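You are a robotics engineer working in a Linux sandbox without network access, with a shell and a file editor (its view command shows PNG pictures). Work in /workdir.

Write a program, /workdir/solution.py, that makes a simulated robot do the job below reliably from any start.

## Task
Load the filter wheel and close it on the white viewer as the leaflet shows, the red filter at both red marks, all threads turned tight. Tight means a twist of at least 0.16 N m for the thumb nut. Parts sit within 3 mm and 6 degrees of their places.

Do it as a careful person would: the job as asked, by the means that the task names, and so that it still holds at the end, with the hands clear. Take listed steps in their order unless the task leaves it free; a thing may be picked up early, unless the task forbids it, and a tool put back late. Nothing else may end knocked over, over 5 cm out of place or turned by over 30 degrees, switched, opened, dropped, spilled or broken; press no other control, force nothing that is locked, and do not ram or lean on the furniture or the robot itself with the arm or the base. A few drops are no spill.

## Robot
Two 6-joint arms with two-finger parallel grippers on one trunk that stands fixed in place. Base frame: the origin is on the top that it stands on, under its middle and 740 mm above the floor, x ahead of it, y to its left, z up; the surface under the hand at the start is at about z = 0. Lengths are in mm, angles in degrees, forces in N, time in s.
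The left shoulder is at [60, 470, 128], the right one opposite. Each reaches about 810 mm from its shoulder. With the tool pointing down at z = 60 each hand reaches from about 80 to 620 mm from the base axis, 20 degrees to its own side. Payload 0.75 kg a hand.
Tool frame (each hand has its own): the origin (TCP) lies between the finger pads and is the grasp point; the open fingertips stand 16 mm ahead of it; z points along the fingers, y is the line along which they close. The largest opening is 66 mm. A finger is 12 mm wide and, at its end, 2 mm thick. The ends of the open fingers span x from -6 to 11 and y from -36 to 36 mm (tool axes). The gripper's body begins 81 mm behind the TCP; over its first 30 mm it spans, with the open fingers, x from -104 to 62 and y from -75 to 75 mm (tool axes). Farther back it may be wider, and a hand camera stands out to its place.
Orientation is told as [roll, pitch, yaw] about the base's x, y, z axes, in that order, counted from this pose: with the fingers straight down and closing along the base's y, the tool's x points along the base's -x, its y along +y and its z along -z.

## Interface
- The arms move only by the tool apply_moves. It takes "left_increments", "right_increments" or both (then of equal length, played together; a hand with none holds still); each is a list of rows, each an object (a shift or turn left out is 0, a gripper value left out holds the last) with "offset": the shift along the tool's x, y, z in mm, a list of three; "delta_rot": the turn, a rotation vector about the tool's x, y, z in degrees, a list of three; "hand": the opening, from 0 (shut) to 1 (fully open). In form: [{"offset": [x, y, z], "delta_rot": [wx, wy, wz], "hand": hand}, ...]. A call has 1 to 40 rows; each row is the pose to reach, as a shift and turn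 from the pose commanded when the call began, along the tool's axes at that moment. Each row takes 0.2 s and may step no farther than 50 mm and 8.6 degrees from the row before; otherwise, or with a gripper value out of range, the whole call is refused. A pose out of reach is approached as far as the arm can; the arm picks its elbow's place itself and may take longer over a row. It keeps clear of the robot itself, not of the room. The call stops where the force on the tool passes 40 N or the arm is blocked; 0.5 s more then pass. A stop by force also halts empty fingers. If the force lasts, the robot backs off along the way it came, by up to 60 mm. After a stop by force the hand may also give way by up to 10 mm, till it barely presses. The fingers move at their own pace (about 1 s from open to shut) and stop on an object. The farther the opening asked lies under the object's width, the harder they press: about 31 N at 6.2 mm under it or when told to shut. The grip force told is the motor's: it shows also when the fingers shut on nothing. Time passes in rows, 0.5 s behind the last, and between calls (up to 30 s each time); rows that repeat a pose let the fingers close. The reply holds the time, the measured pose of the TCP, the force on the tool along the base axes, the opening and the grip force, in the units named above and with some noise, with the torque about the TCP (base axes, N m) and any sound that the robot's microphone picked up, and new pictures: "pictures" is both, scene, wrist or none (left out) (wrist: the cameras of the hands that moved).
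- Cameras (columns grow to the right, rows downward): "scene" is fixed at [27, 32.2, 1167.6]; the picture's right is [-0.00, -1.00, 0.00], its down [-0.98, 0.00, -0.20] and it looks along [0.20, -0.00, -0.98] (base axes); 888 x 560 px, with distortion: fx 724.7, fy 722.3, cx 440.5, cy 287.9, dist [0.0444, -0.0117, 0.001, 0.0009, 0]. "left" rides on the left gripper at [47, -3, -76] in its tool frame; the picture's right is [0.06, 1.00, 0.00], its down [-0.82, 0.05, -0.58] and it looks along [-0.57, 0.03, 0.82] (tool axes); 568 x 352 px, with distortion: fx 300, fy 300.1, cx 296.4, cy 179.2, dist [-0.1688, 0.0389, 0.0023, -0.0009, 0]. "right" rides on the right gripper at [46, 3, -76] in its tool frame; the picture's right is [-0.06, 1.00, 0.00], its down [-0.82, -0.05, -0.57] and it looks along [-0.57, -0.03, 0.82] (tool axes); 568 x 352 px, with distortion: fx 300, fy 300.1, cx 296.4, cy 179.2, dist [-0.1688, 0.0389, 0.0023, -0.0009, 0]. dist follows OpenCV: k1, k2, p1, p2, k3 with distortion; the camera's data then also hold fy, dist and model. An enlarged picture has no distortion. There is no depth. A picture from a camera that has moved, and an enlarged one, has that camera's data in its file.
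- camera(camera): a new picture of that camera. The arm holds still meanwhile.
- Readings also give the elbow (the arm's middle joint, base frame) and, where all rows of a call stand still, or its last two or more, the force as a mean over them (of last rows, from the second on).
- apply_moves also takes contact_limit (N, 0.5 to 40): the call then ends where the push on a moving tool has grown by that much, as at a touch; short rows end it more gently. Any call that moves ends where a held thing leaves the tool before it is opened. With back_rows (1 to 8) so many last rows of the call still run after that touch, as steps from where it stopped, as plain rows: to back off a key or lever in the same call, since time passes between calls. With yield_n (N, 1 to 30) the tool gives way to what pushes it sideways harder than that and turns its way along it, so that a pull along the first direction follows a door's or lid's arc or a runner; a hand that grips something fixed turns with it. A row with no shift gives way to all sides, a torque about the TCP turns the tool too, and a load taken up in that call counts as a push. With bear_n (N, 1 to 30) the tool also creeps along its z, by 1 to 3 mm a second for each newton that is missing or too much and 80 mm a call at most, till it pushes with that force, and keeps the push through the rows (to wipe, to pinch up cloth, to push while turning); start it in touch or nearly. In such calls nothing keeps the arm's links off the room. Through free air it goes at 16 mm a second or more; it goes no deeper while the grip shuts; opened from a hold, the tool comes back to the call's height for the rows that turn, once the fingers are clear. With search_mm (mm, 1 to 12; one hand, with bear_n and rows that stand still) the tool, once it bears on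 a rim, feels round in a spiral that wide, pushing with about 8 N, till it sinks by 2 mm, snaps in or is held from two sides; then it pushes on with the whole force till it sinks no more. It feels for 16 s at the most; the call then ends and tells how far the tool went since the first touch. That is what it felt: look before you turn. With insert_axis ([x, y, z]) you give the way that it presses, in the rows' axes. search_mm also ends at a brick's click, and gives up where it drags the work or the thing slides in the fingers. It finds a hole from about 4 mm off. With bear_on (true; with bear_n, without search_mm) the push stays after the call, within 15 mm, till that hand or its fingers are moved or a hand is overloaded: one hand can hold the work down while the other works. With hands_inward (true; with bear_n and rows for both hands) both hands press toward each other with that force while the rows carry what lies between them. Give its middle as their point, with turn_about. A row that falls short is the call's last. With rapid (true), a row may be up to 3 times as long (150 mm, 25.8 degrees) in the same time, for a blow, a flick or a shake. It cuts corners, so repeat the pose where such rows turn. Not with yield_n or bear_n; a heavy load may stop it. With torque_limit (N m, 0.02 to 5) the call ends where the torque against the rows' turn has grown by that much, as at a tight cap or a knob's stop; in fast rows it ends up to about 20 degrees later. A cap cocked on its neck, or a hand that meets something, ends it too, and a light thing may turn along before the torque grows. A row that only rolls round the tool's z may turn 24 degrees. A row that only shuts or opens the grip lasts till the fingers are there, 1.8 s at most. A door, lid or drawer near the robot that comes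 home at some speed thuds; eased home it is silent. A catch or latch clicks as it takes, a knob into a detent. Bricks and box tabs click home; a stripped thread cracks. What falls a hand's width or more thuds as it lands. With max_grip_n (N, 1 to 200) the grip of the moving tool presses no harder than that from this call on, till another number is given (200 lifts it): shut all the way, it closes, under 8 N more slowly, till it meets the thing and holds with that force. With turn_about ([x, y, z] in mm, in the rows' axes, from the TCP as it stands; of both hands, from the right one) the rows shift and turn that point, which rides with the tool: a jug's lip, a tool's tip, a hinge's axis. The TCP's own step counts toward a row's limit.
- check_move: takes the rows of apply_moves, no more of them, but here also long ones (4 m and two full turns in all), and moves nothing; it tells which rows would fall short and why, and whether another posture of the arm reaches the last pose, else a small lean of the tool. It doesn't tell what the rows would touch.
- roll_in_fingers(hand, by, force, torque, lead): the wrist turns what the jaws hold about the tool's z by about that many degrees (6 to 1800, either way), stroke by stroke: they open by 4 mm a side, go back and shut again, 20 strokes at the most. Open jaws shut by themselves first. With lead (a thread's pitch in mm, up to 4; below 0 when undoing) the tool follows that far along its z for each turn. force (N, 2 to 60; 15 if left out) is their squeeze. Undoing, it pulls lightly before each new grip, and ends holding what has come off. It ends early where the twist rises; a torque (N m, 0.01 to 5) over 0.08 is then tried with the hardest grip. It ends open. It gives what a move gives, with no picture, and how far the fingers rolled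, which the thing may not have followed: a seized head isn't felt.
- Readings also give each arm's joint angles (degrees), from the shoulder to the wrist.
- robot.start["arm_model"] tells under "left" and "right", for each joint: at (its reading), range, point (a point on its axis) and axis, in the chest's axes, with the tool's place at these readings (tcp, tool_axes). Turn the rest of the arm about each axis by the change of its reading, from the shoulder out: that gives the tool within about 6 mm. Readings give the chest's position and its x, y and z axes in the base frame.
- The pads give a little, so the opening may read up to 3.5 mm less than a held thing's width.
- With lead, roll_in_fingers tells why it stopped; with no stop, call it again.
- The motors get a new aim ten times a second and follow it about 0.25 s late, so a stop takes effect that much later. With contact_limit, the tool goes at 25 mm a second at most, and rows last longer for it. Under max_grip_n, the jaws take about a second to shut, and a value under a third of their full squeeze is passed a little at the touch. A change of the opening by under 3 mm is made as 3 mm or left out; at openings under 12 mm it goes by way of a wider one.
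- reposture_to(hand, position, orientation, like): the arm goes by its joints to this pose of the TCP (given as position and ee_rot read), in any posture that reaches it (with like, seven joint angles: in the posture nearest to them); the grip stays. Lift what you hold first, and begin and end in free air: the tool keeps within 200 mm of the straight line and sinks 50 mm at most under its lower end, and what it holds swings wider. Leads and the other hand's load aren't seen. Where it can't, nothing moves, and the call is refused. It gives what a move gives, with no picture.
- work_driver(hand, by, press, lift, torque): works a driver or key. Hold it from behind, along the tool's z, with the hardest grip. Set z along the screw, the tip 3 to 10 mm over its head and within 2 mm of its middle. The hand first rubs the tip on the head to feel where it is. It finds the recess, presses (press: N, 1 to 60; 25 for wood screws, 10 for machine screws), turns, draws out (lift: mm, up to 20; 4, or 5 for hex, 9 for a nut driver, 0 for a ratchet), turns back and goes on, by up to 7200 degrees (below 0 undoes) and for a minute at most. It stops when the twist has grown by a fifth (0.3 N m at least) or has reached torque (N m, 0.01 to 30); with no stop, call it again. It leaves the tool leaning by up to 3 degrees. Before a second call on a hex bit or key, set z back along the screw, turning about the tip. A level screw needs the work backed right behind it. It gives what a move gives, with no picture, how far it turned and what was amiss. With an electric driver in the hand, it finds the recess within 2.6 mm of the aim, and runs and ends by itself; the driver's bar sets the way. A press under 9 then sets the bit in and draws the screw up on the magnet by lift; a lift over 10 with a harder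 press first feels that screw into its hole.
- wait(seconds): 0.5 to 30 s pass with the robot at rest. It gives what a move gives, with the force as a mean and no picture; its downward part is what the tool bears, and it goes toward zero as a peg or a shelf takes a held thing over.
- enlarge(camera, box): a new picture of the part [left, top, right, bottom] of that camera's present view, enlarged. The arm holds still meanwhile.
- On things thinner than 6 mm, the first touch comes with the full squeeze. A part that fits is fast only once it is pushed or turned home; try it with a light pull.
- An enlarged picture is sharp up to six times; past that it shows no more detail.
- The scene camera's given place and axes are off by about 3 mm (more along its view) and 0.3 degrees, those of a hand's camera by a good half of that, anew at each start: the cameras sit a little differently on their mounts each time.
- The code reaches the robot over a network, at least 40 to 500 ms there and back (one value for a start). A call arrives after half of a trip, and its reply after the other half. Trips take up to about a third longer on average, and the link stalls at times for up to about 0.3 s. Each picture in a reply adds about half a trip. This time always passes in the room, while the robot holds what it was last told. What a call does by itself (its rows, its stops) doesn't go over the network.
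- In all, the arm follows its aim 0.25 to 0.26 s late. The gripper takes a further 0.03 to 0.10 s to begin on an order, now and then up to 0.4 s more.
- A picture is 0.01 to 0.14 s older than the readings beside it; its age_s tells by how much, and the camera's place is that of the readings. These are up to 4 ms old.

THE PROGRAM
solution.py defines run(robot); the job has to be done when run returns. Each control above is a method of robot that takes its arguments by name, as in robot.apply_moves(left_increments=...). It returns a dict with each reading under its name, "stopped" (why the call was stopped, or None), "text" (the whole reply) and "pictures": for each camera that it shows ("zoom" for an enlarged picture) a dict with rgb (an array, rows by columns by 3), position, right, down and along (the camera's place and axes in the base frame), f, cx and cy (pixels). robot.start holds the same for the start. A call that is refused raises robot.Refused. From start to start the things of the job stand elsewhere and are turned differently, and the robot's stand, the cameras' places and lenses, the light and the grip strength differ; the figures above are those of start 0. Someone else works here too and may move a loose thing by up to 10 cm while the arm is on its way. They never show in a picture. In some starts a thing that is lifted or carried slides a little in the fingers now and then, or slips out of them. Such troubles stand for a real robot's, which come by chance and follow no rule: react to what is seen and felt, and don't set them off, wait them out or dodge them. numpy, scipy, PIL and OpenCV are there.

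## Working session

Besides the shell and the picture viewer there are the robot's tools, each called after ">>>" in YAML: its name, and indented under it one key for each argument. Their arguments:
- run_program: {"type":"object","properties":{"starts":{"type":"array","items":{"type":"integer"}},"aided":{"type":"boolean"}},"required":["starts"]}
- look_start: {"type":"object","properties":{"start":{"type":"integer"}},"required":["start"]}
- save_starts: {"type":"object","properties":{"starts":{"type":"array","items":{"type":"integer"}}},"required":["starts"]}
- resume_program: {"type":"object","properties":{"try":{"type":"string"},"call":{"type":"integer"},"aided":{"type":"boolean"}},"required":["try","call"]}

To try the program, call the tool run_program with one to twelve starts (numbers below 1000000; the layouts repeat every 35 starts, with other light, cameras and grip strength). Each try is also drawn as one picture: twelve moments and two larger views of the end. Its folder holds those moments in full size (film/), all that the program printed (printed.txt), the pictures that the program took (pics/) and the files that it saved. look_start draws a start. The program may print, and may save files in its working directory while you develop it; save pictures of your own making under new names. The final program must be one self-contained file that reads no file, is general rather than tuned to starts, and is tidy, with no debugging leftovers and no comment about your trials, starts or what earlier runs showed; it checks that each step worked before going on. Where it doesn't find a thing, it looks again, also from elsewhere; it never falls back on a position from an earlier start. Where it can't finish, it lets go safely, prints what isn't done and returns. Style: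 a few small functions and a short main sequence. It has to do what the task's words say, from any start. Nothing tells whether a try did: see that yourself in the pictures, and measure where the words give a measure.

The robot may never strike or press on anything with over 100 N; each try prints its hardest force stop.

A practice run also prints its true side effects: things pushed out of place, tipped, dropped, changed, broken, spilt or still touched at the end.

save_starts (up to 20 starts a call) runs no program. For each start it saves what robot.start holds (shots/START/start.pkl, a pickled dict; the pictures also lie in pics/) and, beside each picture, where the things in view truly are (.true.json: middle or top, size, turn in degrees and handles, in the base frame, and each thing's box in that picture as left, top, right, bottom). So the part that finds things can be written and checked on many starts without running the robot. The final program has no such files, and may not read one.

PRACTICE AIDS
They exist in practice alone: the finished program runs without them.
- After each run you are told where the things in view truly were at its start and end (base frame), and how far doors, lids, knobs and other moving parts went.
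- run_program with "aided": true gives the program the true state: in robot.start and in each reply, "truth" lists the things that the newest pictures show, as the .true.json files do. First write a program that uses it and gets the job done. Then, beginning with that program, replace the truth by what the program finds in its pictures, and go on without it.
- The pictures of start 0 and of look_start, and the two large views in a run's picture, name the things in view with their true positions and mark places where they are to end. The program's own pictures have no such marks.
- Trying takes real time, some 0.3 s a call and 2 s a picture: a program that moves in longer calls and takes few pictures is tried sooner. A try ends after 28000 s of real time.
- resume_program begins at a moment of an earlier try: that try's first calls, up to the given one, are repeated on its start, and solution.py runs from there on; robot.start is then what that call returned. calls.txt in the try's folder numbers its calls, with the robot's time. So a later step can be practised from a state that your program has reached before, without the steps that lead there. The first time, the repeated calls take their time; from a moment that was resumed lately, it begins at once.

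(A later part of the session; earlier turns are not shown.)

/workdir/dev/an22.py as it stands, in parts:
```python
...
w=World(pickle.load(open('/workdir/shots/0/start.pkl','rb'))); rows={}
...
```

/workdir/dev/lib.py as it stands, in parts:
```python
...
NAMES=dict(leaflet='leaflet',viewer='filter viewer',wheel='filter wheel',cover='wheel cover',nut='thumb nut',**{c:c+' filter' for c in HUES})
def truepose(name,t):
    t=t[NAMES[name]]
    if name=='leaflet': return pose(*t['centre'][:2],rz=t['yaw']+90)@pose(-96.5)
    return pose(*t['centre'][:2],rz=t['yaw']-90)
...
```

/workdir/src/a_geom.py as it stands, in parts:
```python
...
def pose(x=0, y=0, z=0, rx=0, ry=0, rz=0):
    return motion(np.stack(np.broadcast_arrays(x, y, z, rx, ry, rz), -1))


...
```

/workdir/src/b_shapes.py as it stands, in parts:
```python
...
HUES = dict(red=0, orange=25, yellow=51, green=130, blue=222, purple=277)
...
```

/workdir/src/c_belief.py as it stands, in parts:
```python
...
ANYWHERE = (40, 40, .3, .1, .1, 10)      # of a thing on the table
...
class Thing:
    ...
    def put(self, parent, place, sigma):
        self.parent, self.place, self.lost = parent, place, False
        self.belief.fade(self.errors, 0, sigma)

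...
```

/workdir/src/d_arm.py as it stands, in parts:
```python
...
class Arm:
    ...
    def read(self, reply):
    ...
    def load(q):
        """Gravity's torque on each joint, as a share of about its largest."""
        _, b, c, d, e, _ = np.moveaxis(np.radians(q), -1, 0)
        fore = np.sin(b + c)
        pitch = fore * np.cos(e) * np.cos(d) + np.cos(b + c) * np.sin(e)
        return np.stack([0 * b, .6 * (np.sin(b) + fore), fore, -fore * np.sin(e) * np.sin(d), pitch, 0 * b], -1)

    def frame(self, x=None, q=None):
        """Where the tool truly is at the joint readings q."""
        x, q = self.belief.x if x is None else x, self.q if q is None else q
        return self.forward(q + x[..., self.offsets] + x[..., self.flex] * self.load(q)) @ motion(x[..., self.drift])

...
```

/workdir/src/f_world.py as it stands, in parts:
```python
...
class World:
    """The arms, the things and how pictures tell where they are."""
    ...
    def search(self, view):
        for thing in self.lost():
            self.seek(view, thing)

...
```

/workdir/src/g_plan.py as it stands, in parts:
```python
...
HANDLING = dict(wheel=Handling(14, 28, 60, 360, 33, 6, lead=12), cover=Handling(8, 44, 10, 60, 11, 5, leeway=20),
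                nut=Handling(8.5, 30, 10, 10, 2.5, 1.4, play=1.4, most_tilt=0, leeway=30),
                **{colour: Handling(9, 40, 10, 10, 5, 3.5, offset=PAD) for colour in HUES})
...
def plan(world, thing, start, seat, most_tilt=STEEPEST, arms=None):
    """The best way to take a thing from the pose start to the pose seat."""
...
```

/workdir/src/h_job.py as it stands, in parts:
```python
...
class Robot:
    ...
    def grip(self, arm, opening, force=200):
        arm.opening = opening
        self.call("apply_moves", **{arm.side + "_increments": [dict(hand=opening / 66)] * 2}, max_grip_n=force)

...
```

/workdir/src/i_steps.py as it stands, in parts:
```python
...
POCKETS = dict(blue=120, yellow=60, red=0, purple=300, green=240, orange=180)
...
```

```bash
cd /workdir && cat src/f_world.py; cat src/d_arm.py
```

```text
TABLE = np.mgrid[-60:660:2.5, -660:660:2.5, 0:1].reshape(3, -1).T
SCENE_ERRORS = (6, 6, 8, .3, .3, .3)


class World:
    """The arms, the things and how pictures tell where they are."""

    def __init__(self, start):
        self.belief = belief = Belief()
        self.arms = [Arm(belief, start, side) for side in ("left", "right")]
        self.scene = belief.block(SCENE_ERRORS)
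        shapes = dict(leaflet=LEAFLET, viewer=VIEWER, wheel=WHEEL, cover=COVER, **FILTERS, nut=NUT)
        self.things = {name: Thing(belief, name, shape) for name, shape in shapes.items()}

    def known(self, but=None):
        return [thing for thing in self.things.values() if not thing.root().lost and thing is not but]

    def lost(self):
        return [thing for thing in self.things.values() if thing.lost]

    def hand_view(self, arm, picture):
        return View(picture, arm.camera, arm)

    def scene_view(self, picture):
        axes = np.eye(4)
        axes[:3, :3] = Rotation.from_matrix(np.transpose([picture[k] for k in ("right", "down", "along")])).as_matrix()
        return View(picture, lambda x: pose(*picture["position"]) @ motion(x[..., self.scene]) @ axes)

    def match(self, view, thing, roughly=None):
        """Fit a thing where it is believed to be; roughly bounds how far from there it is sought."""
        T, _, C = self.belief.predict(lambda x: inv(view.camera(x)) @ thing.frame(x))
        eye = inv(view.camera(self.belief.x))
        others = [(eye @ t.frame(), t.shape) for t in self.known(but=thing)]
        return fit(view, thing, others, T, C, C if roughly is None else inv(inv(C) + np.diag(1 / np.square(roughly))))

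    def accept(self, view, thing, result):
        self.belief.update(lambda x: inv(view.camera(x)) @ thing.frame(x), result.pose, result.weight)

    def track(self, view, thing, aimed=False):
        """True if the thing is about where it is believed to be, False if not, None if the picture doesn't tell.

        A glimpse of a thing whose place is vague is easily mistaken, so it counts only if the camera was aimed at it.
        """
        result = self.match(view, thing)
        if result is None or result.blur > 5 and result.whole < .3 and result.share > .55 and not aimed:
            return None
        if (result.share < .8 or result.surprise > 15) and self.face(thing) is thing:
            before = self.belief.P.copy()
            thing.jolt()
            shifted = self.match(view, thing)
            if (shifted and shifted.share > .68 and shifted.merit() > result.merit() + .15
                    and (shifted.whole > .25 or thing.held())):
                result = shifted
            else:
                self.belief.P = before
        if result.share < np.interp(result.blur, (2, 6), (.42, .65)) or result.surprise > 40:
            return False
        self.accept(view, thing, result)
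        return True

    def review(self, view, within=2000, aim=None):
        """Track the known things within a distance from the camera: the one aimed at first, then the big and near."""
        eye = view.camera(self.belief.x)[:3, 3]
        away = {thing: norm(thing.frame()[:3, 3] - eye) for thing in self.known()}
        order = sorted(away, key=lambda t: (t is not aim, self.face(t) is not t, away[t] / min(t.shape.radius, 80)))
        return {thing: self.track(view, thing, thing is aim) if away[thing] < within else None for thing in order}

    def doubt(self, arm):
        """Forget what was learnt of an arm's errors, as a mistaken edge may have spoilt it."""
        for block, sigma in (arm.offsets, OFFSETS), (arm.flex, FLEX), (arm.drift, DRIFT), (self.scene, SCENE_ERRORS):
            self.belief.fade(block, 0, sigma)
        for thing in self.known():
            if not thing.parent:
                thing.loosen((5, 5, 0, 0, 0, 1))

    def search(self, view):
        for thing in self.lost():
            self.seek(view, thing)

    def face(self, thing):
        """The topmost disc that lies on a thing, or else the thing itself."""
        discs = [disc for disc in (self.things["wheel"], self.things["cover"]) if disc.parent is thing]
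        return self.face(discs[0]) if discs else thing

    def marks(self, thing):
        """The shape by which a thing is sought: the rim of the disc that covers it, or else its own."""
        disc = self.face(thing)
        if disc is thing:
            return thing.shape
        key = disc.shape.key + np.eye(8)[2] * (inv(thing.frame()) @ disc.frame())[2, 3]
        return replace(thing.shape, key=key, faint=disc.shape.faint, pivot=0, period=80)

    def candidates(self, view, thing, shape):
        """The likeliest poses of a thing anywhere on the table."""
        eye = inv(view.camera(self.belief.x))
        X = apply(eye @ pose(z=shape.key[:, 2].mean()), TABLE)
        spots = TABLE[view.at(view.free, view.project(X)) & (X[:, 2] > 50)]
        spots = spots[room(self, spots) > 0]
        turns = heading(thing.place) + np.resize([0, 3, -3, 6, -6, 9, -9], len(spots))
        poses = pose(spots[:, 0], spots[:, 1], rz=turns) @ pose(-shape.pivot)
        scores = view.score(shape, shape.key[::len(shape.key) // 70 + 1], eye @ poses)
        places = []
        while len(places) < 4 and scores.max(initial=0) > .15:
            turned = pose(shape.pivot, rz=np.arange(-shape.period, shape.period + 1, 3) / 2) @ pose(-shape.pivot)
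            turned = poses[scores.argmax()] @ turned
            places.append(turned[view.score(shape, shape.more[::3], eye @ turned).argmax()])
            scores[radial(spots - spots[scores.argmax()]) < 15] = -1
        return places

    def seek(self, view, thing):
        """Look for a lost thing all over the table."""
        last, marks, results = thing.place, self.marks(thing), []
        size, least = 2 + thing.shape.radius / 25, .45 if marks is thing.shape else .3
        seats = [seat for seat in thing.seats if not seat[0].root().lost]
        for parent, place in [(None, place) for place in self.candidates(view, thing, marks)] + seats:
            thing.put(parent, place, ASKEW if parent else ANYWHERE)
            result = self.match(view, thing, (size, size, 99, 99, 99, 4))
            if result and result.share > .68 and result.whole > least and result.score > .3 and result.surprise < 25:
                turn = view.red_dot(result.pose) if thing.shape is WHEEL else 0
                if turn is not None and view.suits(thing.shape, result.pose):
                    results.append((result.whole * result.score, len(results), parent, place, turn, result))
        if not results:
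            thing.parent, thing.place, thing.lost = None, last, True
            return
        *_, parent, place, turn, result = max(results)
        thing.put(parent, place, ASKEW if parent else ANYWHERE)
        self.accept(view, thing, result)
        if turn:
            thing.put(parent, thing.local() @ pose(rz=turn), ASKEW if parent else ANYWHERE)
            self.track(view, thing)


# ------------------------------------------------------------------ the arms

MOUNTS = dict(left=motion([46.56, -2.64, -76.56, -28.09, -26.47, 83.64]),
              right=motion([46.36, 2.73, -76.72, -26.87, -28.53, 90.23]))
LOWEST = dict(left=[-75.5, -85, 20, -150, -95, -168], right=[-60, -85, 20, -150, -95, -168])
HIGHEST = dict(left=[60, 76, 158, 150, 120, 168], right=[75.5, 76, 158, 150, 120, 168])
TIP, PAD = 17.3, 2.6     # tool z of the fingertips, and tool x of their middle
SHOULDER, ELBOW = 1, 2
FRICTION = np.array([.1, .6, .42, .1, .2, .12])     # how far a joint trails its command
LEAST_STEP = np.array([.04, .3, .9, .1, .1, .3])
SAG = np.array([0, -.75, -.6, 0, 0, 0])
OFFSETS = np.array([1.3, .8, .8, 2.4, 2.1, 2.4])    # of the joints' readings
FLEX = np.array([.01, .7, .7, .5, .5, .01])         # of the joints under their load
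DRIFT = np.array([.8, .8, .8, .2, .2, .2])          # what the joints' errors don't explain


class Arm:
    def __init__(self, belief, start, side):
        self.belief, self.side = belief, side
        model = start["arm_model"][side]
        points = np.array(model["point"] + [model["tcp"]])
        self.base = points[1] + start["chest position"]
        self.links = norm(points[3::2] - points[1:-1:2], axis=1)
        self.offsets, self.flex = belief.block(OFFSETS), belief.block(FLEX)
        self.drift = belief.block(DRIFT)
        self.mount = belief.block([1.2, 1.2, 1.2, .2, .2, .2])
        self.slack, self.opening, self.q = np.zeros(6), 66, None
        self.balked = []     # joint readings that it failed to reach
        self.read(start)

    def read(self, reply):
        T = pose(*reply[self.side + "_position"])
        T[:3, :3] = Rotation.from_euler("xyz", reply[self.side + "_ee_rot"], degrees=True).as_matrix()
        q = self.joints(T @ DOWN)
        if self.q is not None:
            keep = np.exp(-norm((q - self.q) / [150, 100, 100, 150, 150, 400]))
            self.belief.fade(self.drift, keep, DRIFT * np.sqrt(1 - keep ** 2))
        self.q, self.width = q, reply[self.side + "_gripper_width"]

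    def forward(self, q):
        a, b, c, d, e, f = np.moveaxis(q, -1, 0)
        upper, fore, hand = self.links
        return (pose(*self.base, rz=a) @ pose(ry=b) @ pose(z=upper, ry=c) @ pose(z=fore, rz=d)
                @ pose(ry=e) @ pose(z=hand, rz=f))

    def joints(self, T):
        """Inverse of forward(); where T is out of reach the elbow comes out straight."""
        upper, fore, hand = self.links
        wrist = T[..., :3, 3] - hand * T[..., :3, 2] - self.base
        c = np.arccos(np.clip(((wrist ** 2).sum(-1) - upper ** 2 - fore ** 2) / (2 * upper * fore), -1, 1))
        b = np.arctan2(radial(wrist), wrist[..., 2]) - np.arctan2(fore * np.sin(c), upper + fore * np.cos(c))
        a, b, c = np.degrees([np.arctan2(wrist[..., 1], wrist[..., 0]), b, c])
        R = pose(ry=-b - c) @ pose(rz=-a) @ T
        d, e, f = np.degrees([np.arctan2(R[..., 1, 2], R[..., 0, 2]), np.arccos(R[..., 2, 2].clip(-1, 1)),
                              np.arctan2(R[..., 2, 1], -R[..., 2, 0])])
        return np.stack([a, b, c, d, e, f], -1)

    @staticmethod
    def load(q):
        """Gravity's torque on each joint, as a share of about its largest."""
        _, b, c, d, e, _ = np.moveaxis(np.radians(q), -1, 0)
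        fore = np.sin(b + c)
        pitch = fore * np.cos(e) * np.cos(d) + np.cos(b + c) * np.sin(e)
        return np.stack([0 * b, .6 * (np.sin(b) + fore), fore, -fore * np.sin(e) * np.sin(d), pitch, 0 * b], -1)

    def frame(self, x=None, q=None):
        """Where the tool truly is at the joint readings q."""
        x, q = self.belief.x if x is None else x, self.q if q is None else q
        return self.forward(q + x[..., self.offsets] + x[..., self.flex] * self.load(q)) @ motion(x[..., self.drift])

    def camera(self, x):
        return self.frame(x) @ MOUNTS[self.side] @ motion(x[..., self.mount])

    def aim(self, tool):
        """The joint readings at which the tool truly is at this pose."""
        q = self.joints(tool)
        for _ in range(3):
            q = self.joints(tool @ inv(self.frame(q=q)) @ self.forward(q))
        return q

    def nudge(self, goal, point):
        """Like aim() for a point that rides on the tool, but joints that would hardly move stay still.

        Friction spoils small moves of the big joints, so the wrist makes up for them.
        """
        q, free = self.aim(goal @ inv(point)), np.ones(6, bool)
        for joint in (ELBOW, SHOULDER, 0, 5, 3, 4):
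            if abs(q - self.q)[joint] < LEAST_STEP[joint]:
                free[joint] = False
                q = self.nearest(goal, point, free)
        return q

    def nearest(self, goal, point, free):
        """The joint readings that bring the point nearest to its goal when only the free joints move."""
        q, weights = self.q, [1, 1, .5, .4, .4, .4]
        for _ in range(3):
            T = self.frame(q=q + np.eye(7, 6, -1) * .01) @ point
            effect = (twist(inv(T[0]) @ T[1:]) * weights).T * 100
            q = q + np.linalg.pinv(effect * free) @ (twist(inv(T[0]) @ goal) * weights) * free
        return q

    def rows(self, path, pace):
        """Joint readings and commands, row by row, that lead through the joint readings in path."""
        q, slack, steps = self.q, self.slack, []
        for goal in path:
            slack = np.where(abs(goal - q) > .01, np.sign(goal - q) * FRICTION, slack.clip(-FRICTION, FRICTION))
            T = self.forward(q + np.outer(np.linspace(0, 1, 21), goal - q))
            d = twist(inv(T[:-1]) @ T[1:]) * 20
            count = int(max(norm(d[:, :3], axis=1).max() / 48, norm(d[:, 3:], axis=1).max() / 8.2) / pace + 1.5)
            ramp = np.minimum(np.minimum(np.arange(1, count + 1), np.arange(count, 0, -1)), 2.5).cumsum()
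            steps += [(q + (goal - q) * share, slack) for share in ramp / ramp[-1]]
            q = goal
        return steps

    def command(self, q, slack):
        return self.forward(q + slack + SAG * self.load(q))


def finger(width, lengths):
    """Corners of one finger's cross-sections in the tool frame, at these lengths from its tip."""
    return np.array([[PAD - .02 * s + x * (6 + .25 * s), width / 2 + y * (2 + .42 * s), TIP - s]
                     for s in lengths for x in (-1, 1) for y in (0, 1)])
```

```bash
cd /workdir && cat > dev/an23.py <<'EOF'
import re,glob,sys,numpy as np
for d in sorted(glob.glob('/workdir/runs/*_start*')):
    r=d.split('/')[-1]
    if int(r[:3]) not in [int(a) for a in sys.argv[1:]]: continue
    held=None; first=False; out=[]; lifts=0; phase=''
    for l in open(d+'/log.txt'):
        m=re.search(r'> pick_up \w+ (\w+)',l)
        if m: held=m.group(1); first=True; lifts+=1; phase='carry'; continue
        if '> lower' in l: phase='lower'
        if '> line_up' in l: phase='line'
        if '> let_go' in l or '> recover' in l: held=None
        if held and 'STOPPED' in l and 'left the' in l: out.append(f"{l.split()[0]}:{held}:DROP({phase})"); held=None
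        if held and re.search(r' v\d+ ',l):
            ms=re.findall(held[:3]+r' ([\d.]+)/\d+/w[\d.]+/b\d+ \[([^\]]*)\]',l)
            if ms:
                v=np.array(ms[-1][1].split(),float)
                if phase!='lower' and (np.linalg.norm(v[:3])>2 or np.linalg.norm(v[3:5])>4): out.append(f"{l.split()[0]}:{held}{'*' if first else ''}{v.tolist()}")
                first=False
    if out: print(r,lifts,' '.join(out))
EOF
python3 dev/an23.py 19 20 21 24 26 28 31
```

```text
019_start0 11 616:nut:DROP(lower) 672:nut:DROP(lower)
019_start14 12 477:nut:DROP(lower) 574:nut:DROP(carry)
019_start3 10 432:nut:DROP(lower) 482:nut:DROP(carry)
019_start4 15 530:nut:DROP(lower) 592:nut:DROP(lower)
021_start46 9 197:red*[-0.2, -2.0, -0.8, -0.3, 0.1, -0.0]
021_start47 12 70:wheel[0.1, -0.2, -6.3, -0.7, -0.3, 0.1] 141:yellow[-1.0, 0.0, -2.2, 0.5, 6.0, 0.0] 357:red*[1.5, 1.0, 3.1, 0.2, -0.3, 0.0] 584:green*[-0.5, -0.7, -0.9, -3.7, 2.1, -0.0] 791:orange[0.3, -0.0, -2.6, -0.4, -1.9, 0.0] 885:nut[-0.8, -0.3, -2.4, -0.0, 5.4, -0.0]
021_start51 9 141:blue[-1.1, 0.4, 1.6, -1.2, -6.7, 0.0]
021_start52 9 153:yellow[-1.3, -0.7, 2.0, 7.4, 0.7, -0.0]
021_start54 9 405:nut[0.8, 0.4, 1.2, 1.0, -4.3, -0.0]
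021_start56 10 276:green[-0.4, -1.1, 1.9, 5.1, -4.9, 0.0] 426:nut[-1.3, 0.1, -1.8, 1.5, 0.9, -0.0]
024_start57 10 568:nut[1.0, 0.8, -1.9, 1.7, -0.0, 0.0] 577:nut[1.0, 1.0, -1.8, 2.3, -0.4, 0.0]
024_start58 9 213:red*[-1.3, 0.9, -1.6, 1.8, 4.1, -0.0]
024_start60 10 209:red*[0.7, -2.1, -0.6, 0.0, -0.4, -0.0] 294:green[0.8, 1.3, -1.8, 4.4, 5.3, -0.0] 298:green[1.3, 0.7, -1.2, 3.9, 3.7, -0.0] 302:green[0.4, 1.7, -2.0, 4.3, 6.6, 0.0] 360:cover:DROP(carry) 391:cover[-0.1, 0.1, -3.8, 0.2, 0.3, 1.2]
024_start61 9 164:red*[-0.2, -2.1, 0.2, 0.2, 0.3, -0.0]
024_start62 10 366:nut[0.1, -0.2, -2.2, 2.6, 1.1, -0.0] 371:nut[0.1, -0.2, -2.2, 2.1, 1.3, 0.0]
024_start63 10 83:wheel[0.2, -0.2, -6.3, -0.8, -0.6, -0.2] 411:nut[-0.5, 0.3, -3.3, 1.2, 2.9, 0.0] 412:nut[-0.2, 0.1, -3.1, 1.4, 3.7, 0.0] 415:nut[0.2, -0.0, -3.0, 1.7, 3.6, 0.0] 450:nut[-0.4, 0.2, -2.8, 1.1, 2.7, -0.0]
024_start64 10 212:red:DROP(carry)
024_start82 9 197:yellow[-1.3, 0.3, 2.1, -0.8, -6.3, 0.0] 199:yellow[-1.3, 0.6, 2.0, 1.9, -6.5, 0.0]
024_start83 9 414:nut[1.0, -1.3, -2.2, -0.2, -1.8, 0.0]
024_start85 11 552:nut[-0.8, -1.5, -3.0, -1.9, -1.5, -0.0]
026_start67 10 69:wheel[0.0, 0.1, -4.4, 0.7, -0.3, 0.1] 384:nut*[-4.9, 0.7, 1.4, -0.4, -1.6, -0.0]
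026_start68 10 242:purple*[1.1, -1.8, -0.3, -0.5, 0.4, -0.0] 250:purple[-0.9, -0.8, 2.0, 4.2, -5.6, -0.0]
026_start70 10 451:nut[-0.0, -0.3, -2.0, 3.2, -0.8, 0.0]
026_start71 10 200:yellow*[-0.6, -0.3, -1.5, -4.8, 2.4, -0.0] 211:yellow[1.0, 0.5, 1.4, 4.9, -2.8, 0.0] 316:purple[-0.7, -0.8, 1.6, 6.8, -2.5, -0.0]
026_start72 9 299:purple*[-0.6, -1.1, -2.4, -0.9, 0.2, -0.0] 304:purple[0.5, 0.1, -2.8, 0.3, -2.3, -0.0]
026_start78 10 211:red*[-1.3, -0.7, -0.9, -1.6, 4.1, 0.0]
026_start92 10 489:nut[1.6, 0.2, -4.6, 0.3, 5.1, 0.1] 495:nut[-1.5, -0.2, 2.8, -0.0, -2.6, 0.1]
028_start67 14 183:red[-0.9, 0.1, -1.9, 0.1, 1.2, -0.0] 317:cover[-0.0, 0.1, -2.8, -0.0, 0.1, 1.9]
028_start72 9 217:purple[-0.5, -2.4, 1.9, 8.0, -2.0, -0.0]
028_start74 11 560:nut[0.3, -0.2, -2.5, 1.1, 2.4, 0.0]
028_start93 10 246:red*[-0.6, -1.1, -1.2, 0.3, 4.3, -0.0] 255:red[1.1, 0.5, 1.3, -0.2, -4.7, 0.0]
028_start94 12 72:wheel*[3.4, -0.2, -3.7, -10.9, 0.4, 1.9] 140:wheel[0.6, -0.0, -4.6, -0.1, -0.0, 0.1]
028_start95 9 261:orange[1.5, 0.8, -2.5, 1.5, -2.1, -0.0]
028_start99 9 124:blue[0.1, -0.1, -2.3, 0.5, 2.4, -0.0] 192:red*[-1.1, 0.2, -0.8, -3.5, 3.1, 0.0]
031_start101 12 62:wheel:DROP(carry) 406:green:DROP(carry) 440:orange[-0.0, 0.2, -2.3, -0.4, -0.1, 0.0]
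031_start102 10 90:blue:DROP(carry)
031_start103 10 171:red*[-0.4, -2.2, -0.2, 0.0, 0.1, -0.0] 397:nut[-0.1, 0.5, -2.8, -1.8, -2.0, 0.0]
031_start105 10 404:nut[0.7, -1.4, -3.1, -1.1, 1.8, 0.0]
031_start106 11 451:yellow*[-0.2, -0.4, -0.4, -1.0, 4.3, -0.0]
031_start107 9 212:red[0.3, -0.1, -3.5, 0.1, 2.2, -0.0]
031_start109 11 57:wheel[-0.2, -0.3, -6.5, -0.9, 0.7, 0.3] 101:blue[-0.6, 0.5, -4.9, 0.2, -0.2, 0.0] 362:cover[0.3, 0.5, -2.7, -1.1, 1.2, 3.3] 427:nut[0.2, -0.2, -2.0, 1.1, 1.7, 0.0]
031_start110 15 129:blue:DROP(carry) 200:yellow:DROP(carry) 382:purple:DROP(carry) 417:purple[0.0, 1.0, -3.8, 4.2, -0.4, -0.0] 419:purple:DROP(carry)
031_start111 11 149:yellow[-0.2, 0.1, -2.5, 0.2, 0.3, 0.0] 178:yellow*[-1.9, -1.0, -0.3, 1.1, 0.7, 0.0] 238:purple[-0.4, -1.1, 1.9, 7.1, -2.4, -0.0] 242:purple[0.2, 0.4, 0.6, 11.0, -3.3, -0.0] 342:cover[-0.5, -0.4, -3.2, -1.6, 2.0, -1.5]
031_start112 9 285:purple[1.2, -0.4, -3.9, -1.3, -4.4, -0.0] 484:nut[-1.3, -0.1, -2.7, 1.8, 0.2, -0.0]
```

```bash
cd /workdir && python3 - <<'EOF'
import json,glob
f=glob.glob('shots/0/**/*scene*.true.json',recursive=True)[0]
for t in json.load(open(f)) if isinstance(json.load(open(f)),list) else json.load(open(f))['things']: print({k:v for k,v in t.items() if k!='box'})
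EOF
cat src/c_belief.py; cat src/e_view.py
```

```text
{'name': 'filter viewer', 'centre': [326.0, 8.0, 44.0], 'size': [176.0, 176.0, 88.0], 'yaw': -80.0, 'tilt': 0, 'foot_top_z': [0.0, 88.0]}
{'name': 'filter wheel', 'centre': [310.0, 292.0, 15.0], 'size': [154.0, 156.0, 30.0], 'yaw': -167.0, 'tilt': 0, 'foot_top_z': [0.0, 30.0]}
{'name': 'red filter', 'centre': [190.0, -374.0, 8.0], 'size': [40.0, 40.0, 15.0], 'yaw': 99.0, 'tilt': 0, 'foot_top_z': [0.0, 15.0]}
{'name': 'yellow filter', 'centre': [199.0, 488.0, 8.0], 'size': [40.0, 40.0, 15.0], 'yaw': 144.0, 'tilt': 0, 'foot_top_z': [0.0, 15.0]}
{'name': 'blue filter', 'centre': [492.0, 466.0, 8.0], 'size': [40.0, 40.0, 15.0], 'yaw': 153.0, 'tilt': 0, 'foot_top_z': [0.0, 15.0]}
{'name': 'orange filter', 'centre': [283.0, -437.0, 8.0], 'size': [40.0, 40.0, 15.0], 'yaw': 3.0, 'tilt': 0, 'foot_top_z': [0.0, 15.0]}
{'name': 'green filter', 'centre': [241.0, -189.0, 8.0], 'size': [40.0, 40.0, 15.0], 'yaw': -147.0, 'tilt': 0, 'foot_top_z': [0.0, 15.0]}
{'name': 'purple filter', 'centre': [69.0, -227.0, 8.0], 'size': [40.0, 40.0, 15.0], 'yaw': 26.0, 'tilt': 0, 'foot_top_z': [0.0, 15.0]}
{'name': 'wheel cover', 'centre': [400.0, -239.0, 8.0], 'size': [154.0, 156.0, 16.0], 'yaw': -68.0, 'tilt': 0, 'foot_top_z': [0.0, 16.0]}
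{'name': 'thumb nut', 'centre': [472.0, 99.0, 9.0], 'size': [38.0, 38.0, 18.0], 'yaw': 164.0, 'tilt': 0, 'foot_top_z': [0.0, 18.0]}
{'name': 'leaflet', 'centre': [614.0, 50.0, 133.0], 'size': [420.0, 193.0, 265.0], 'yaw': -90.0, 'tilt': 0, 'foot_top_z': [0.0, 265.0]}


# ------------------------------------------------------------ what is known

class Belief:
    """Kalman filter whose state is made of blocks of six errors each."""

    def __init__(self):
        self.x, self.P = np.zeros(0), np.zeros((0, 0))

    def block(self, sigma):
        self.x, self.P = np.pad(self.x, (0, 6)), np.pad(self.P, (0, 6))
        block = slice(len(self.x) - 6, len(self.x))
        self.fade(block, 0, sigma)
        return block

    def fade(self, block, keep, sigma):
        """Keep a share of a block's errors and add fresh uncertainty."""
        self.x[block] *= keep
        self.P[block] *= keep
        self.P[:, block] *= keep
        self.P[block, block] += np.diag(np.square(sigma))

    def predict(self, frame):
        """The pose that frame(state) gives, its Jacobian and its covariance."""
        T = frame(self.x + np.eye(len(self.x) + 1, len(self.x), -1) * 1e-3)
        J = twist(inv(T[0]) @ T[1:]).T * 1e3
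        return T[0], J, J @ self.P @ J.T + 1e-6 * np.eye(6)

    def update(self, frame, fitted, weight):
        """Take in a pose that was fitted to edges with the given information matrix."""
        T, J, C = self.predict(frame)
        loose = C + FIT_NOISE
        goal = T @ motion(C @ inv(loose) @ twist(inv(T) @ fitted))
        for _ in range(3):
            self.x = self.x + self.P @ J.T @ inv(C) @ twist(inv(frame(self.x)) @ goal)
        P = self.P - self.P @ J.T @ weight @ inv(np.eye(6) + loose @ weight) @ J @ self.P
        self.P = (P + P.T) / 2


FIT_NOISE = np.diag(np.square([.15, .15, .25, .25, .25, .15]))
ANYWHERE = (40, 40, .3, .1, .1, 10)      # of a thing on the table
ASKEW = (2, 2, 3, 4, 4, 5)               # of a thing in or on its seat


class Thing:
    """A part: on the table, in a hand or on another part."""

    def __init__(self, belief, name, shape):
        self.belief, self.name, self.shape = belief, name, shape
        self.edges = np.vstack([shape.key, shape.more])
        self.errors = belief.block(ANYWHERE)
        self.parent, self.place, self.lost, self.losses = None, np.eye(4), True, 0
        self.seats = []      # parents and places on them where it may be found, too

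    def put(self, parent, place, sigma):
        self.parent, self.place, self.lost = parent, place, False
        self.belief.fade(self.errors, 0, sigma)

    def loosen(self, sigma):
        self.belief.fade(self.errors, 1, sigma)

    def lose(self):
        self.parent, self.place, self.lost = None, pose(rz=heading(self.frame())), True
        self.losses += 1

    def local(self, x=None):
        return self.place @ motion((self.belief.x if x is None else x)[..., self.errors])

    def frame(self, x=None):
        return self.parent.frame(x) @ self.local(x) if self.parent else self.local(x)

    def held(self):
        return isinstance(self.parent, Arm)

    def root(self):
        """The lowest part of the stack that this one is in."""
        return self.parent.root() if isinstance(self.parent, Thing) else self

    def jolt(self):
        """Allow for a shift that may have come about unnoticed."""
        if self.held():
            self.loosen((2, 2, 3, 7, 7, 3))
        elif self.parent and self.shape.hue is not None:
            self.loosen((1, 1, 3, 7, 7, 0))
            self.parent.loosen((0, 0, 0, 0, 0, 5))
        else:
            self.root().loosen((4, 4, 0, 0, 0, 3))
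            self.loosen((0, 0, 0, 0, 0, 5))


# -------------------------------------------------------------------- seeing

class View:
    """A picture freed of distortion; camera(state) gives the pose it was taken from."""

    def __init__(self, picture, camera, arm=None):
        self.camera, self.maps = camera, {}
        lens = np.array([[picture["f"], 0, picture["cx"]], [0, picture.get("fy", picture["f"]), picture["cy"]], [0, 0, 1]])
        margin = 40
        self.focal, self.centre = lens.diagonal()[:2], lens[:2, 2] + margin
        rgb = picture["rgb"].astype(np.float32)
        self.size = np.array(rgb.shape[1::-1]) + 2 * margin
        grid = cv2.initUndistortRectifyMap(lens, np.array(picture.get("dist", [0.] * 5)), None,
                                           lens + np.outer([margin, margin, 0], [0, 0, 1]), tuple(self.size), cv2.CV_32FC1)
        self.rgb = cv2.remap(rgb, *grid, cv2.INTER_CUBIC, borderMode=cv2.BORDER_REPLICATE).clip(0, 255)
        free = cv2.remap(np.ones(rgb.shape[:2], np.uint8), *grid, cv2.INTER_NEAREST)
        free[[0, -1]] = free[:, [0, -1]] = 0
        for side in (-1, 1) if arm else ():
            corners = finger(arm.width, (0, 71)) * [1, side, 1]
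            corners = self.project(apply(inv(camera(arm.belief.x)) @ arm.frame(), corners))
            cv2.fillConvexPoly(free, cv2.convexHull(corners.astype(np.int32)), 0)
        self.free = cv2.erode(free, np.ones((7, 7))) > 0
        self.rgb = cv2.GaussianBlur(self.rgb, (0, 0), .6)
        lit = self.rgb[self.free & (self.rgb.min(2) > 60) & (np.ptp(self.rgb, axis=2) < 50)]
        grey = np.median(lit, 0) if len(lit) else np.full(3, 150, np.float32)
        self.hsv, self.brightness = cv2.cvtColor(self.rgb * (150 / grey), cv2.COLOR_RGB2HSV), self.rgb.mean(2)

    def project(self, X):
        return X[..., :2] / np.maximum(X[..., 2:], 1) * self.focal + self.centre

    def at(self, image, u):
        u = np.clip(u + .5, 0, self.size - 1).astype(int)
        return image[u[..., 1], u[..., 0]]

    def tint(self, hue):
        """The strength of a colour at each pixel; without a hue, the brightness."""
        if hue is None:
            return self.brightness
        if hue not in self.maps:
            near = np.exp(-(wrap(self.hsv[..., 0] - hue) / (30 if hue > 90 else 14)) ** 4)
            self.maps[hue] = self.hsv[..., 1] * self.hsv[..., 2] * near
        return self.maps[hue]

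    def slopes(self, shape):
        """The direction in which brightness, or the shape's colour, grows at each pixel."""
        key = shape.hue, shape.faint
        if key not in self.maps:
            level = cv2.GaussianBlur(np.log(self.tint(shape.hue) + 25), (0, 0), 1.1)
            slope = np.stack(np.gradient(level)[::-1], -1)
            self.maps[key] = slope * (self.free / (radial(slope) + shape.faint / 2))[..., None]
        return self.maps[key]

    def suits(self, shape, T):
        """Whether a colourless part is as dark, or as light, as it should be."""
        rim = shape.key[self.outline(T, shape.key)[2], :3] * [.9, .9, 1]
        _, saturation, value = self.at(self.hsv, self.project(apply(T, rim))).T
        return shape.hue is not None or np.median(saturation * value) < 22 and (np.median(value) < 75) == shape.dark

    def red_dot(self, T):
        """By how much the wheel is truly turned from the pose T; None if its dot doesn't show."""
        u = self.project(apply(T, np.c_[SIX * 75.5, [9] * 6]))
        red = self.at(self.tint(HUES["red"]) * self.free, u)
        return 60 * red.argmax() if red.max() > max(15, 3 * np.sort(red)[-2]) else None

    def outline(self, T, edges):
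        """Pixels of edge samples, their outward normals, and whether their side shows."""
        X, along = apply(T, edges[:, :3]), rotate(T, edges[:, 3:6])
        along = along[..., :2] * X[..., 2:] - X[..., :2] * along[..., 2:]
        normal = along[..., ::-1] * [-1, 1] / (radial(along)[..., None] + 1e-9)
        outward = rotate(T, np.cross(edges[:, 3:6], [0, 0, 1]))
        return self.project(X), normal, (outward * X).sum(-1) * edges[:, 7] <= 0

    def facing(self, T, edges):
        """The edge samples whose side shows, thinned out to some pixels apart."""
        u, _, shows = self.outline(T, edges)
        marks = np.r_[0, radial(np.diff(u, axis=0)).clip(0, 3).cumsum()] // 3
        return edges[shows & (np.diff(marks, prepend=-1) > 0)]

    def visible(self, T, edges, solids):
        """The edge samples that are in the picture and behind none of the (pose, shape) solids."""
        edges = self.facing(T, edges)
        edges = edges[self.at(self.free, self.project(apply(T, edges[:, :3])))]
        for place, shape in solids:
            X, eye = apply(inv(place) @ T, edges[:, :3]), inv(place)[:3, 3]
            rise = np.linspace(.4, shape.top - .4, min(shape.top, 50)) - X[:, 2:]
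            rays = X[:, None] + (rise / (eye[2] - X[:, 2:]))[..., None] * (eye - X)[:, None]
            edges = edges[~((rise > .7) & shape.solid(rays)).any(1)]
        return edges

    def score(self, shape, edges, poses):
        """How well the picture's slopes follow the edges at each of the poses."""
        scores = []
        for some in np.array_split(poses, len(poses) // 1000 + 1):
            u, normal, shows = self.outline(some, edges)
            agree = (self.at(self.slopes(shape), u) * normal).sum(-1)
            agree = np.where(edges[:, 6], agree * edges[:, 6], abs(agree)).clip(0)
            scores.append((agree * agree * agree * shows).sum(-1) / (shows.sum(-1) + 1))
        return np.concatenate(scores)

    def trace(self, shape, edges, T, reach):
        """Points of the picture's edges within reach (pixels) of the samples, their normals, and which exist."""
        u, normal, _ = self.outline(T, edges)
        steps = np.arange(-reach - 2, reach + 2.1, .5)
        lines = [u[:, None] + steps[:, None] * normal[:, None] + normal[:, None, ::-1] * [k, -k] for k in (-1, 0, 1)]
        rgb, level = (np.mean([cv2.remap(image, line, None, cv2.INTER_LINEAR) for line in np.float32(lines)], 0)
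                      for image in (self.rgb, self.tint(shape.hue)))
        change, rise = (2 * gaussian_filter1d(profile, 1, axis=1, order=1) for profile in (rgb, level))
        slope = np.where(edges[:, 6:7], rise * edges[:, 6:7], np.sqrt((change ** 2).mean(2)))
        peaks = (slope >= np.roll(slope, 1, 1)) & (slope > np.roll(slope, -1, 1)) & (abs(steps) <= reach)
        peaks &= (slope > shape.faint * (rgb.mean(2) + 25) / 2) & (level > 6)
        i, j = np.arange(len(u)), (peaks * slope * np.exp(-(steps / reach) ** 2)).argmax(1)
        a, b, c = slope[i, j - 1], slope[i, j], slope[i, j + 1]
        shift = steps[j] + .25 * (a - c) / np.minimum(a - 2 * b + c, -1e-6)
        return u + shift[:, None] * normal, normal, peaks[i, j]


@dataclass
class Fit:
    pose: np.ndarray
    weight: np.ndarray   # information matrix
    share: float         # of the visible edge samples, those that the picture bears out
    whole: float         # the same of all that face the camera
    score: float
    surprise: float      # squared distance from the expected pose, in standard deviations
    blur: float          # how uncertain the edges' places were beforehand, in pixels

    def merit(self):
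        return self.share - self.surprise / 150


def home_in(view, shape, edges, start, spread):
    """The best scoring pose around start, from ever tighter clouds of trial poses."""
    random = np.random.default_rng(0)
    root = np.linalg.cholesky(spread)
    best = np.zeros((1, 6))
    for scale, count in ((1.4, 1500), (.4, 500), (.15, 300)):
        trials = np.vstack([best, np.resize(best, (count, 6)) + scale * random.normal(size=(count, 6))])
        scores = view.score(shape, edges, start @ motion(trials @ root.T)) - .003 * (trials ** 2).sum(1)
        best = trials[np.argsort(-scores)[:12]]
    return start @ motion(root @ best[0])


def fit(view, thing, others, expected, covariance, spread):
    """Fit a thing's edges to the picture, near its expected pose in the camera's frame."""
    shape, prior = thing.shape, inv(covariance + FIT_NOISE)
    edges = view.visible(expected, thing.edges, others + [(expected, shape)])
    if len(edges) < 20:
        return None
    T = home_in(view, shape, edges[::len(edges) // 100 + 1], expected, spread + FIT_NOISE)
    for reach in (5, 3, 2, 1.5):
        if reach > 2:
            edges = view.visible(T, thing.edges, others + [(T, shape)])
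        if len(edges) < 20:
            return None
        points, normal, found = view.trace(shape, edges, T, reach)
        for _ in range(3):
            near = T @ motion(np.eye(7, 6, -1) * .01)
            misses = ((view.project(apply(near, edges[:, :3])) - points) * normal).sum(-1)
            miss, J = misses[0], (misses[1:] - misses[0]) * 100
            trust = found / (1 + (miss * 3 / reach) ** 2) ** 2
            weight = (J * trust) @ J.T
            T = T @ motion(-inv(weight + prior) @ (J @ (trust * miss) + prior @ twist(inv(expected) @ T)))
    off, good = twist(inv(expected) @ T), found & (abs(miss) < 1 + .15 * view.focal[0] / T[2, 3])
    return Fit(T, weight, good.mean(), good.sum() / len(view.facing(T, thing.edges)),
               view.score(shape, edges, T[None])[0], off @ prior @ off, np.sqrt((covariance @ J * J).sum(0).mean()))
```

```bash
cd /workdir && cat dev/t8.py; cat dev/an22.py; cat dev/mkres.py; cat dev/sub.py
```

```text
exec(open('/workdir/dev/lib.py').read())
sys.path.insert(0,'dev'); import common
ANG=POCKETS; rng=np.random.default_rng(int(sys.argv[1]))
tl=lambda w: f"{w.arm.side[0]}{np.degrees(np.arccos(np.clip(-w.grip[2,2],-1,1))):.0f}:{w.cost:.0f}"
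bad=tot=0; t00=time.time()
while time.time()-t00<float(sys.argv[2]):
    s=rng.integers(35); d,t=common.load(s); w=World(d); out=[]
    for n,th in w.things.items():
        if NAMES[n] in t: th.put(None,truepose(n,t),ANYWHERE)
    T=w.things; order='wheel blue yellow red purple green orange cover nut'.split()
    m=T['viewer'] if rng.random()<.4 else T[rng.choice(order)]
    if m.lost: continue
    for _ in range(50):
        a=rng.random()*6.283; P=pose(*(rng.uniform(40,100)*np.array([np.cos(a),np.sin(a)])))@m.frame()
        rim=square(88,2,0,0)[::10,:3] if m.name=='viewer' else circle(m.shape.radius,2,0,spacing=10)[:,:3]
        X=apply(P,rim)
        if room(w,X,but=[m]).min()>12 and X[:,0].min()>-40: m.put(None,P,ANYWHERE); break
    tot+=1; fail=False
    for n in order:
        th=T[n]; seat=pose(z=42) if n=='wheel' else pose(z=60) if n=='cover' else pose(z=88) if n=='nut' else pose(z=45,rz=ANG[n])@pose(52)
        S=T['viewer'].frame()@seat
        if not th.lost:
            way=plan(w,th,th.frame(),S,HANDLING[n].most_tilt); o=f"{n[:3]} {th.frame()[:2,3].round()} {tl(way)}"
            if way.cost>TOO_COSTLY:
                p=waystation(w,th,S); a,b=plan(w,th,th.frame(),p),plan(w,th,p,S,HANDLING[n].most_tilt)
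                if a.cost>100 or b.cost>TOO_COSTLY: out.append(o+f" [{p[0,3]:.0f},{p[1,3]:.0f} {tl(a)} {tl(b)}]"); fail=True; break
        th.put(T['viewer'],seat,ANYWHERE)
    if fail: bad+=1; print(s,'moved',m.name,m.frame()[:2,3].round(),'|'.join(out),flush=True)
print(bad,'of',tot)
exec(open('/workdir/dev/lib.py').read())
import re
w=World(pickle.load(open('/workdir/shots/0/start.pkl','rb'))); rows={}
for run in sorted(glob.glob('/workdir/runs/'+sys.argv[1]+'_*')):
    L=open(run+'/log.txt').read().split('\n')
    for i,l in enumerate(L):
        m=re.search(r'> pick_up \w+ (\w+)',l)
        if not m: continue
        vs=[int(k[1]) for x in L[i:i+40] for k in [re.search(r' v(\d+) ',x)] if k]
        if not vs: continue
        ww,v=snap(run.split('/')[-1],vs[0]); t=ww.things[m[1]]
        if not t.held(): continue
        ww.track(v,t,True); G=inv(t.local()); tilt=np.degrees(np.arcsin(G[2,0])); tip=apply(G,np.array([[min(abs(tilt),30)/10,0,16.]]))[0]
        rows.setdefault('filter' if m[1] in HUES else m[1],[]).append((tip[2],radial(tip),run[-2:]+m[1][:3]))
for k,r in rows.items():
    a=np.array([x[:2] for x in r]); print(k,len(r),'z',a[:,0].mean().round(1),a[:,0].std().round(1),[(round(x[0],1),x[2]) for x in sorted(r)[:2]+sorted(r)[-3:]],'off',np.sort(a[:,1])[-3:],[x for x in r if x[2]=='64red'])
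# usage: mkres.py run viewno tailfile  -> solution.py that resumes with the belief saved at that view
import sys,pickle,base64,glob,zlib
run,n,tail=sys.argv[1:4]
st=pickle.load(open(f'/workdir/runs/{run}/v{int(n):03d}.pkl','rb'))[2]; start=pickle.load(open(f'/workdir/runs/{run}/end.pkl','rb'))[1]
start={k:v for k,v in start.items() if k!='text'}
blob=base64.b64encode(zlib.compress(pickle.dumps((start,st)))).decode()
src=''.join(open(f).read() for f in sorted(glob.glob('/workdir/src/[a-z]_*.py')))
src+=f'''
import base64,zlib
def resumed(raw):
    start,st=pickle.loads(zlib.decompress(base64.b64decode("{blob}")))
    R=Robot.__new__(Robot); R.robot=raw; R.world=w=World(start); _S['w']=w
    w.belief.x,w.belief.P=st['x'],st['P']; A={{a.side:a for a in w.arms}}
    for a,(q,wd,sl,op) in zip(w.arms,st['arms']): a.q,a.width,a.slack,a.opening=q,wd,sl,op
    for k,(par,pl,attrs) in st['things'].items(): t=w.things[k]; t.parent=None if par is None else A.get(par) or w.things[par]; t.place=pl; vars(t).update(attrs)
    R.call('wait',seconds=.5)
    return R
'''+open(tail).read()+'''
def _run(raw): probe(resumed(raw))
'''
open('/workdir/solution.py','w').write(src)
def sub(f,a,b):
    f='/workdir/src/'+f; s=open(f).read(); assert s.count(a)==1,(f,a,s.count(a)); open(f,'w').write(s.replace(a,b))
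def between(f,a,b,new):
    f='/workdir/src/'+f; s=open(f).read(); assert s.count(a)==1,(f,a,s.count(a)); i=s.index(a); j=s.index(b,i) if b else len(s); open(f,'w').write(s[:i]+new+s[j:])
```

```bash
cd /workdir && cat > dev/t9.py <<'EOF'
exec(open('/workdir/dev/lib.py').read())
sys.path.insert(0,'dev'); import common
tl=lambda w: f"{w.arm.side[0]}{np.degrees(np.arccos(np.clip(-w.grip[2,2],-1,1))):.0f}:{w.cost:.0f}"
hs=[float(a) for a in sys.argv[1:]]; C={h:[] for h in hs}
for s in range(35):
    d,t=common.load(s); w=World(d); T=w.things
    for h in hs:
        for c in HUES: HANDLING[c].height=h
        for n,th in T.items():
            if NAMES[n] in t: th.put(None,truepose(n,t),ANYWHERE)
        for n in 'wheel blue yellow red purple green orange'.split():
            th=T[n]; seat=pose(z=42) if n=='wheel' else pose(z=45,rz=POCKETS[n])@pose(52); S=T['viewer'].frame()@seat
            if not th.lost and n!='wheel':
                way=plan(w,th,th.frame(),S,30); C[h].append((way.cost,np.degrees(np.arccos(np.clip(-way.grip[2,2],-1,1)))))
            th.put(T['viewer'],seat,ANYWHERE)
for h in hs:
    a=np.array(C[h]); print(h,len(a),'cost pct',np.percentile(a[:,0].clip(0,999),[25,50,75,90,97]),'>25:',(a[:,0]>25).sum(),'tilt mean',a[:,1].mean())
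EOF
time python3 dev/t9.py 9 7 6.5 6; python3 dev/an22.py 031
```

```text
9.0 209 cost pct [ 2.61  3.92  6.46 11.05 25.18] >25: 7 tilt mean 10.909090972262396
7.0 210 cost pct [ 3.78  5.57  8.31 12.95 27.79] >25: 8 tilt mean 8.976190567520266
6.5 210 cost pct [ 4.33  6.43  9.28 13.43 29.29] >25: 8 tilt mean 8.833333424663122
6.0 210 cost pct [ 5.04  7.55 10.62 14.79 31.1 ] >25: 9 tilt mean 8.47619057565144
wheel 15 z 15.4 0.8 [(np.float64(14.1), '05whe'), (np.float64(14.6), '06whe'), (np.float64(16.3), '02whe'), (np.float64(16.4), '10whe'), (np.float64(16.6), '01whe')] off [1.69 1.94 2.39] []
filter 83 z 10.5 1.2 [(np.float64(8.1), '07ora'), (np.float64(8.2), '10pur'), (np.float64(12.9), '01yel'), (np.float64(13.2), '10red'), (np.float64(15.2), '09yel')] off [3.75 3.87 3.88] []
cover 12 z 8.9 0.8 [(np.float64(7.7), '06cov'), (np.float64(8.0), '09cov'), (np.float64(9.6), '04cov'), (np.float64(10.0), '07cov'), (np.float64(10.2), '01cov')] off [0.93 1.25 1.43] []
nut 17 z 9.1 1.3 [(np.float64(6.2), '05nut'), (np.float64(7.0), '09nut'), (np.float64(10.6), '09nut'), (np.float64(10.7), '11nut'), (np.float64(10.9), '02nut')] off [1.65 2.28 2.33] []
real	1m50.785s
user	1m28.456s
sys	0m7.719s
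```

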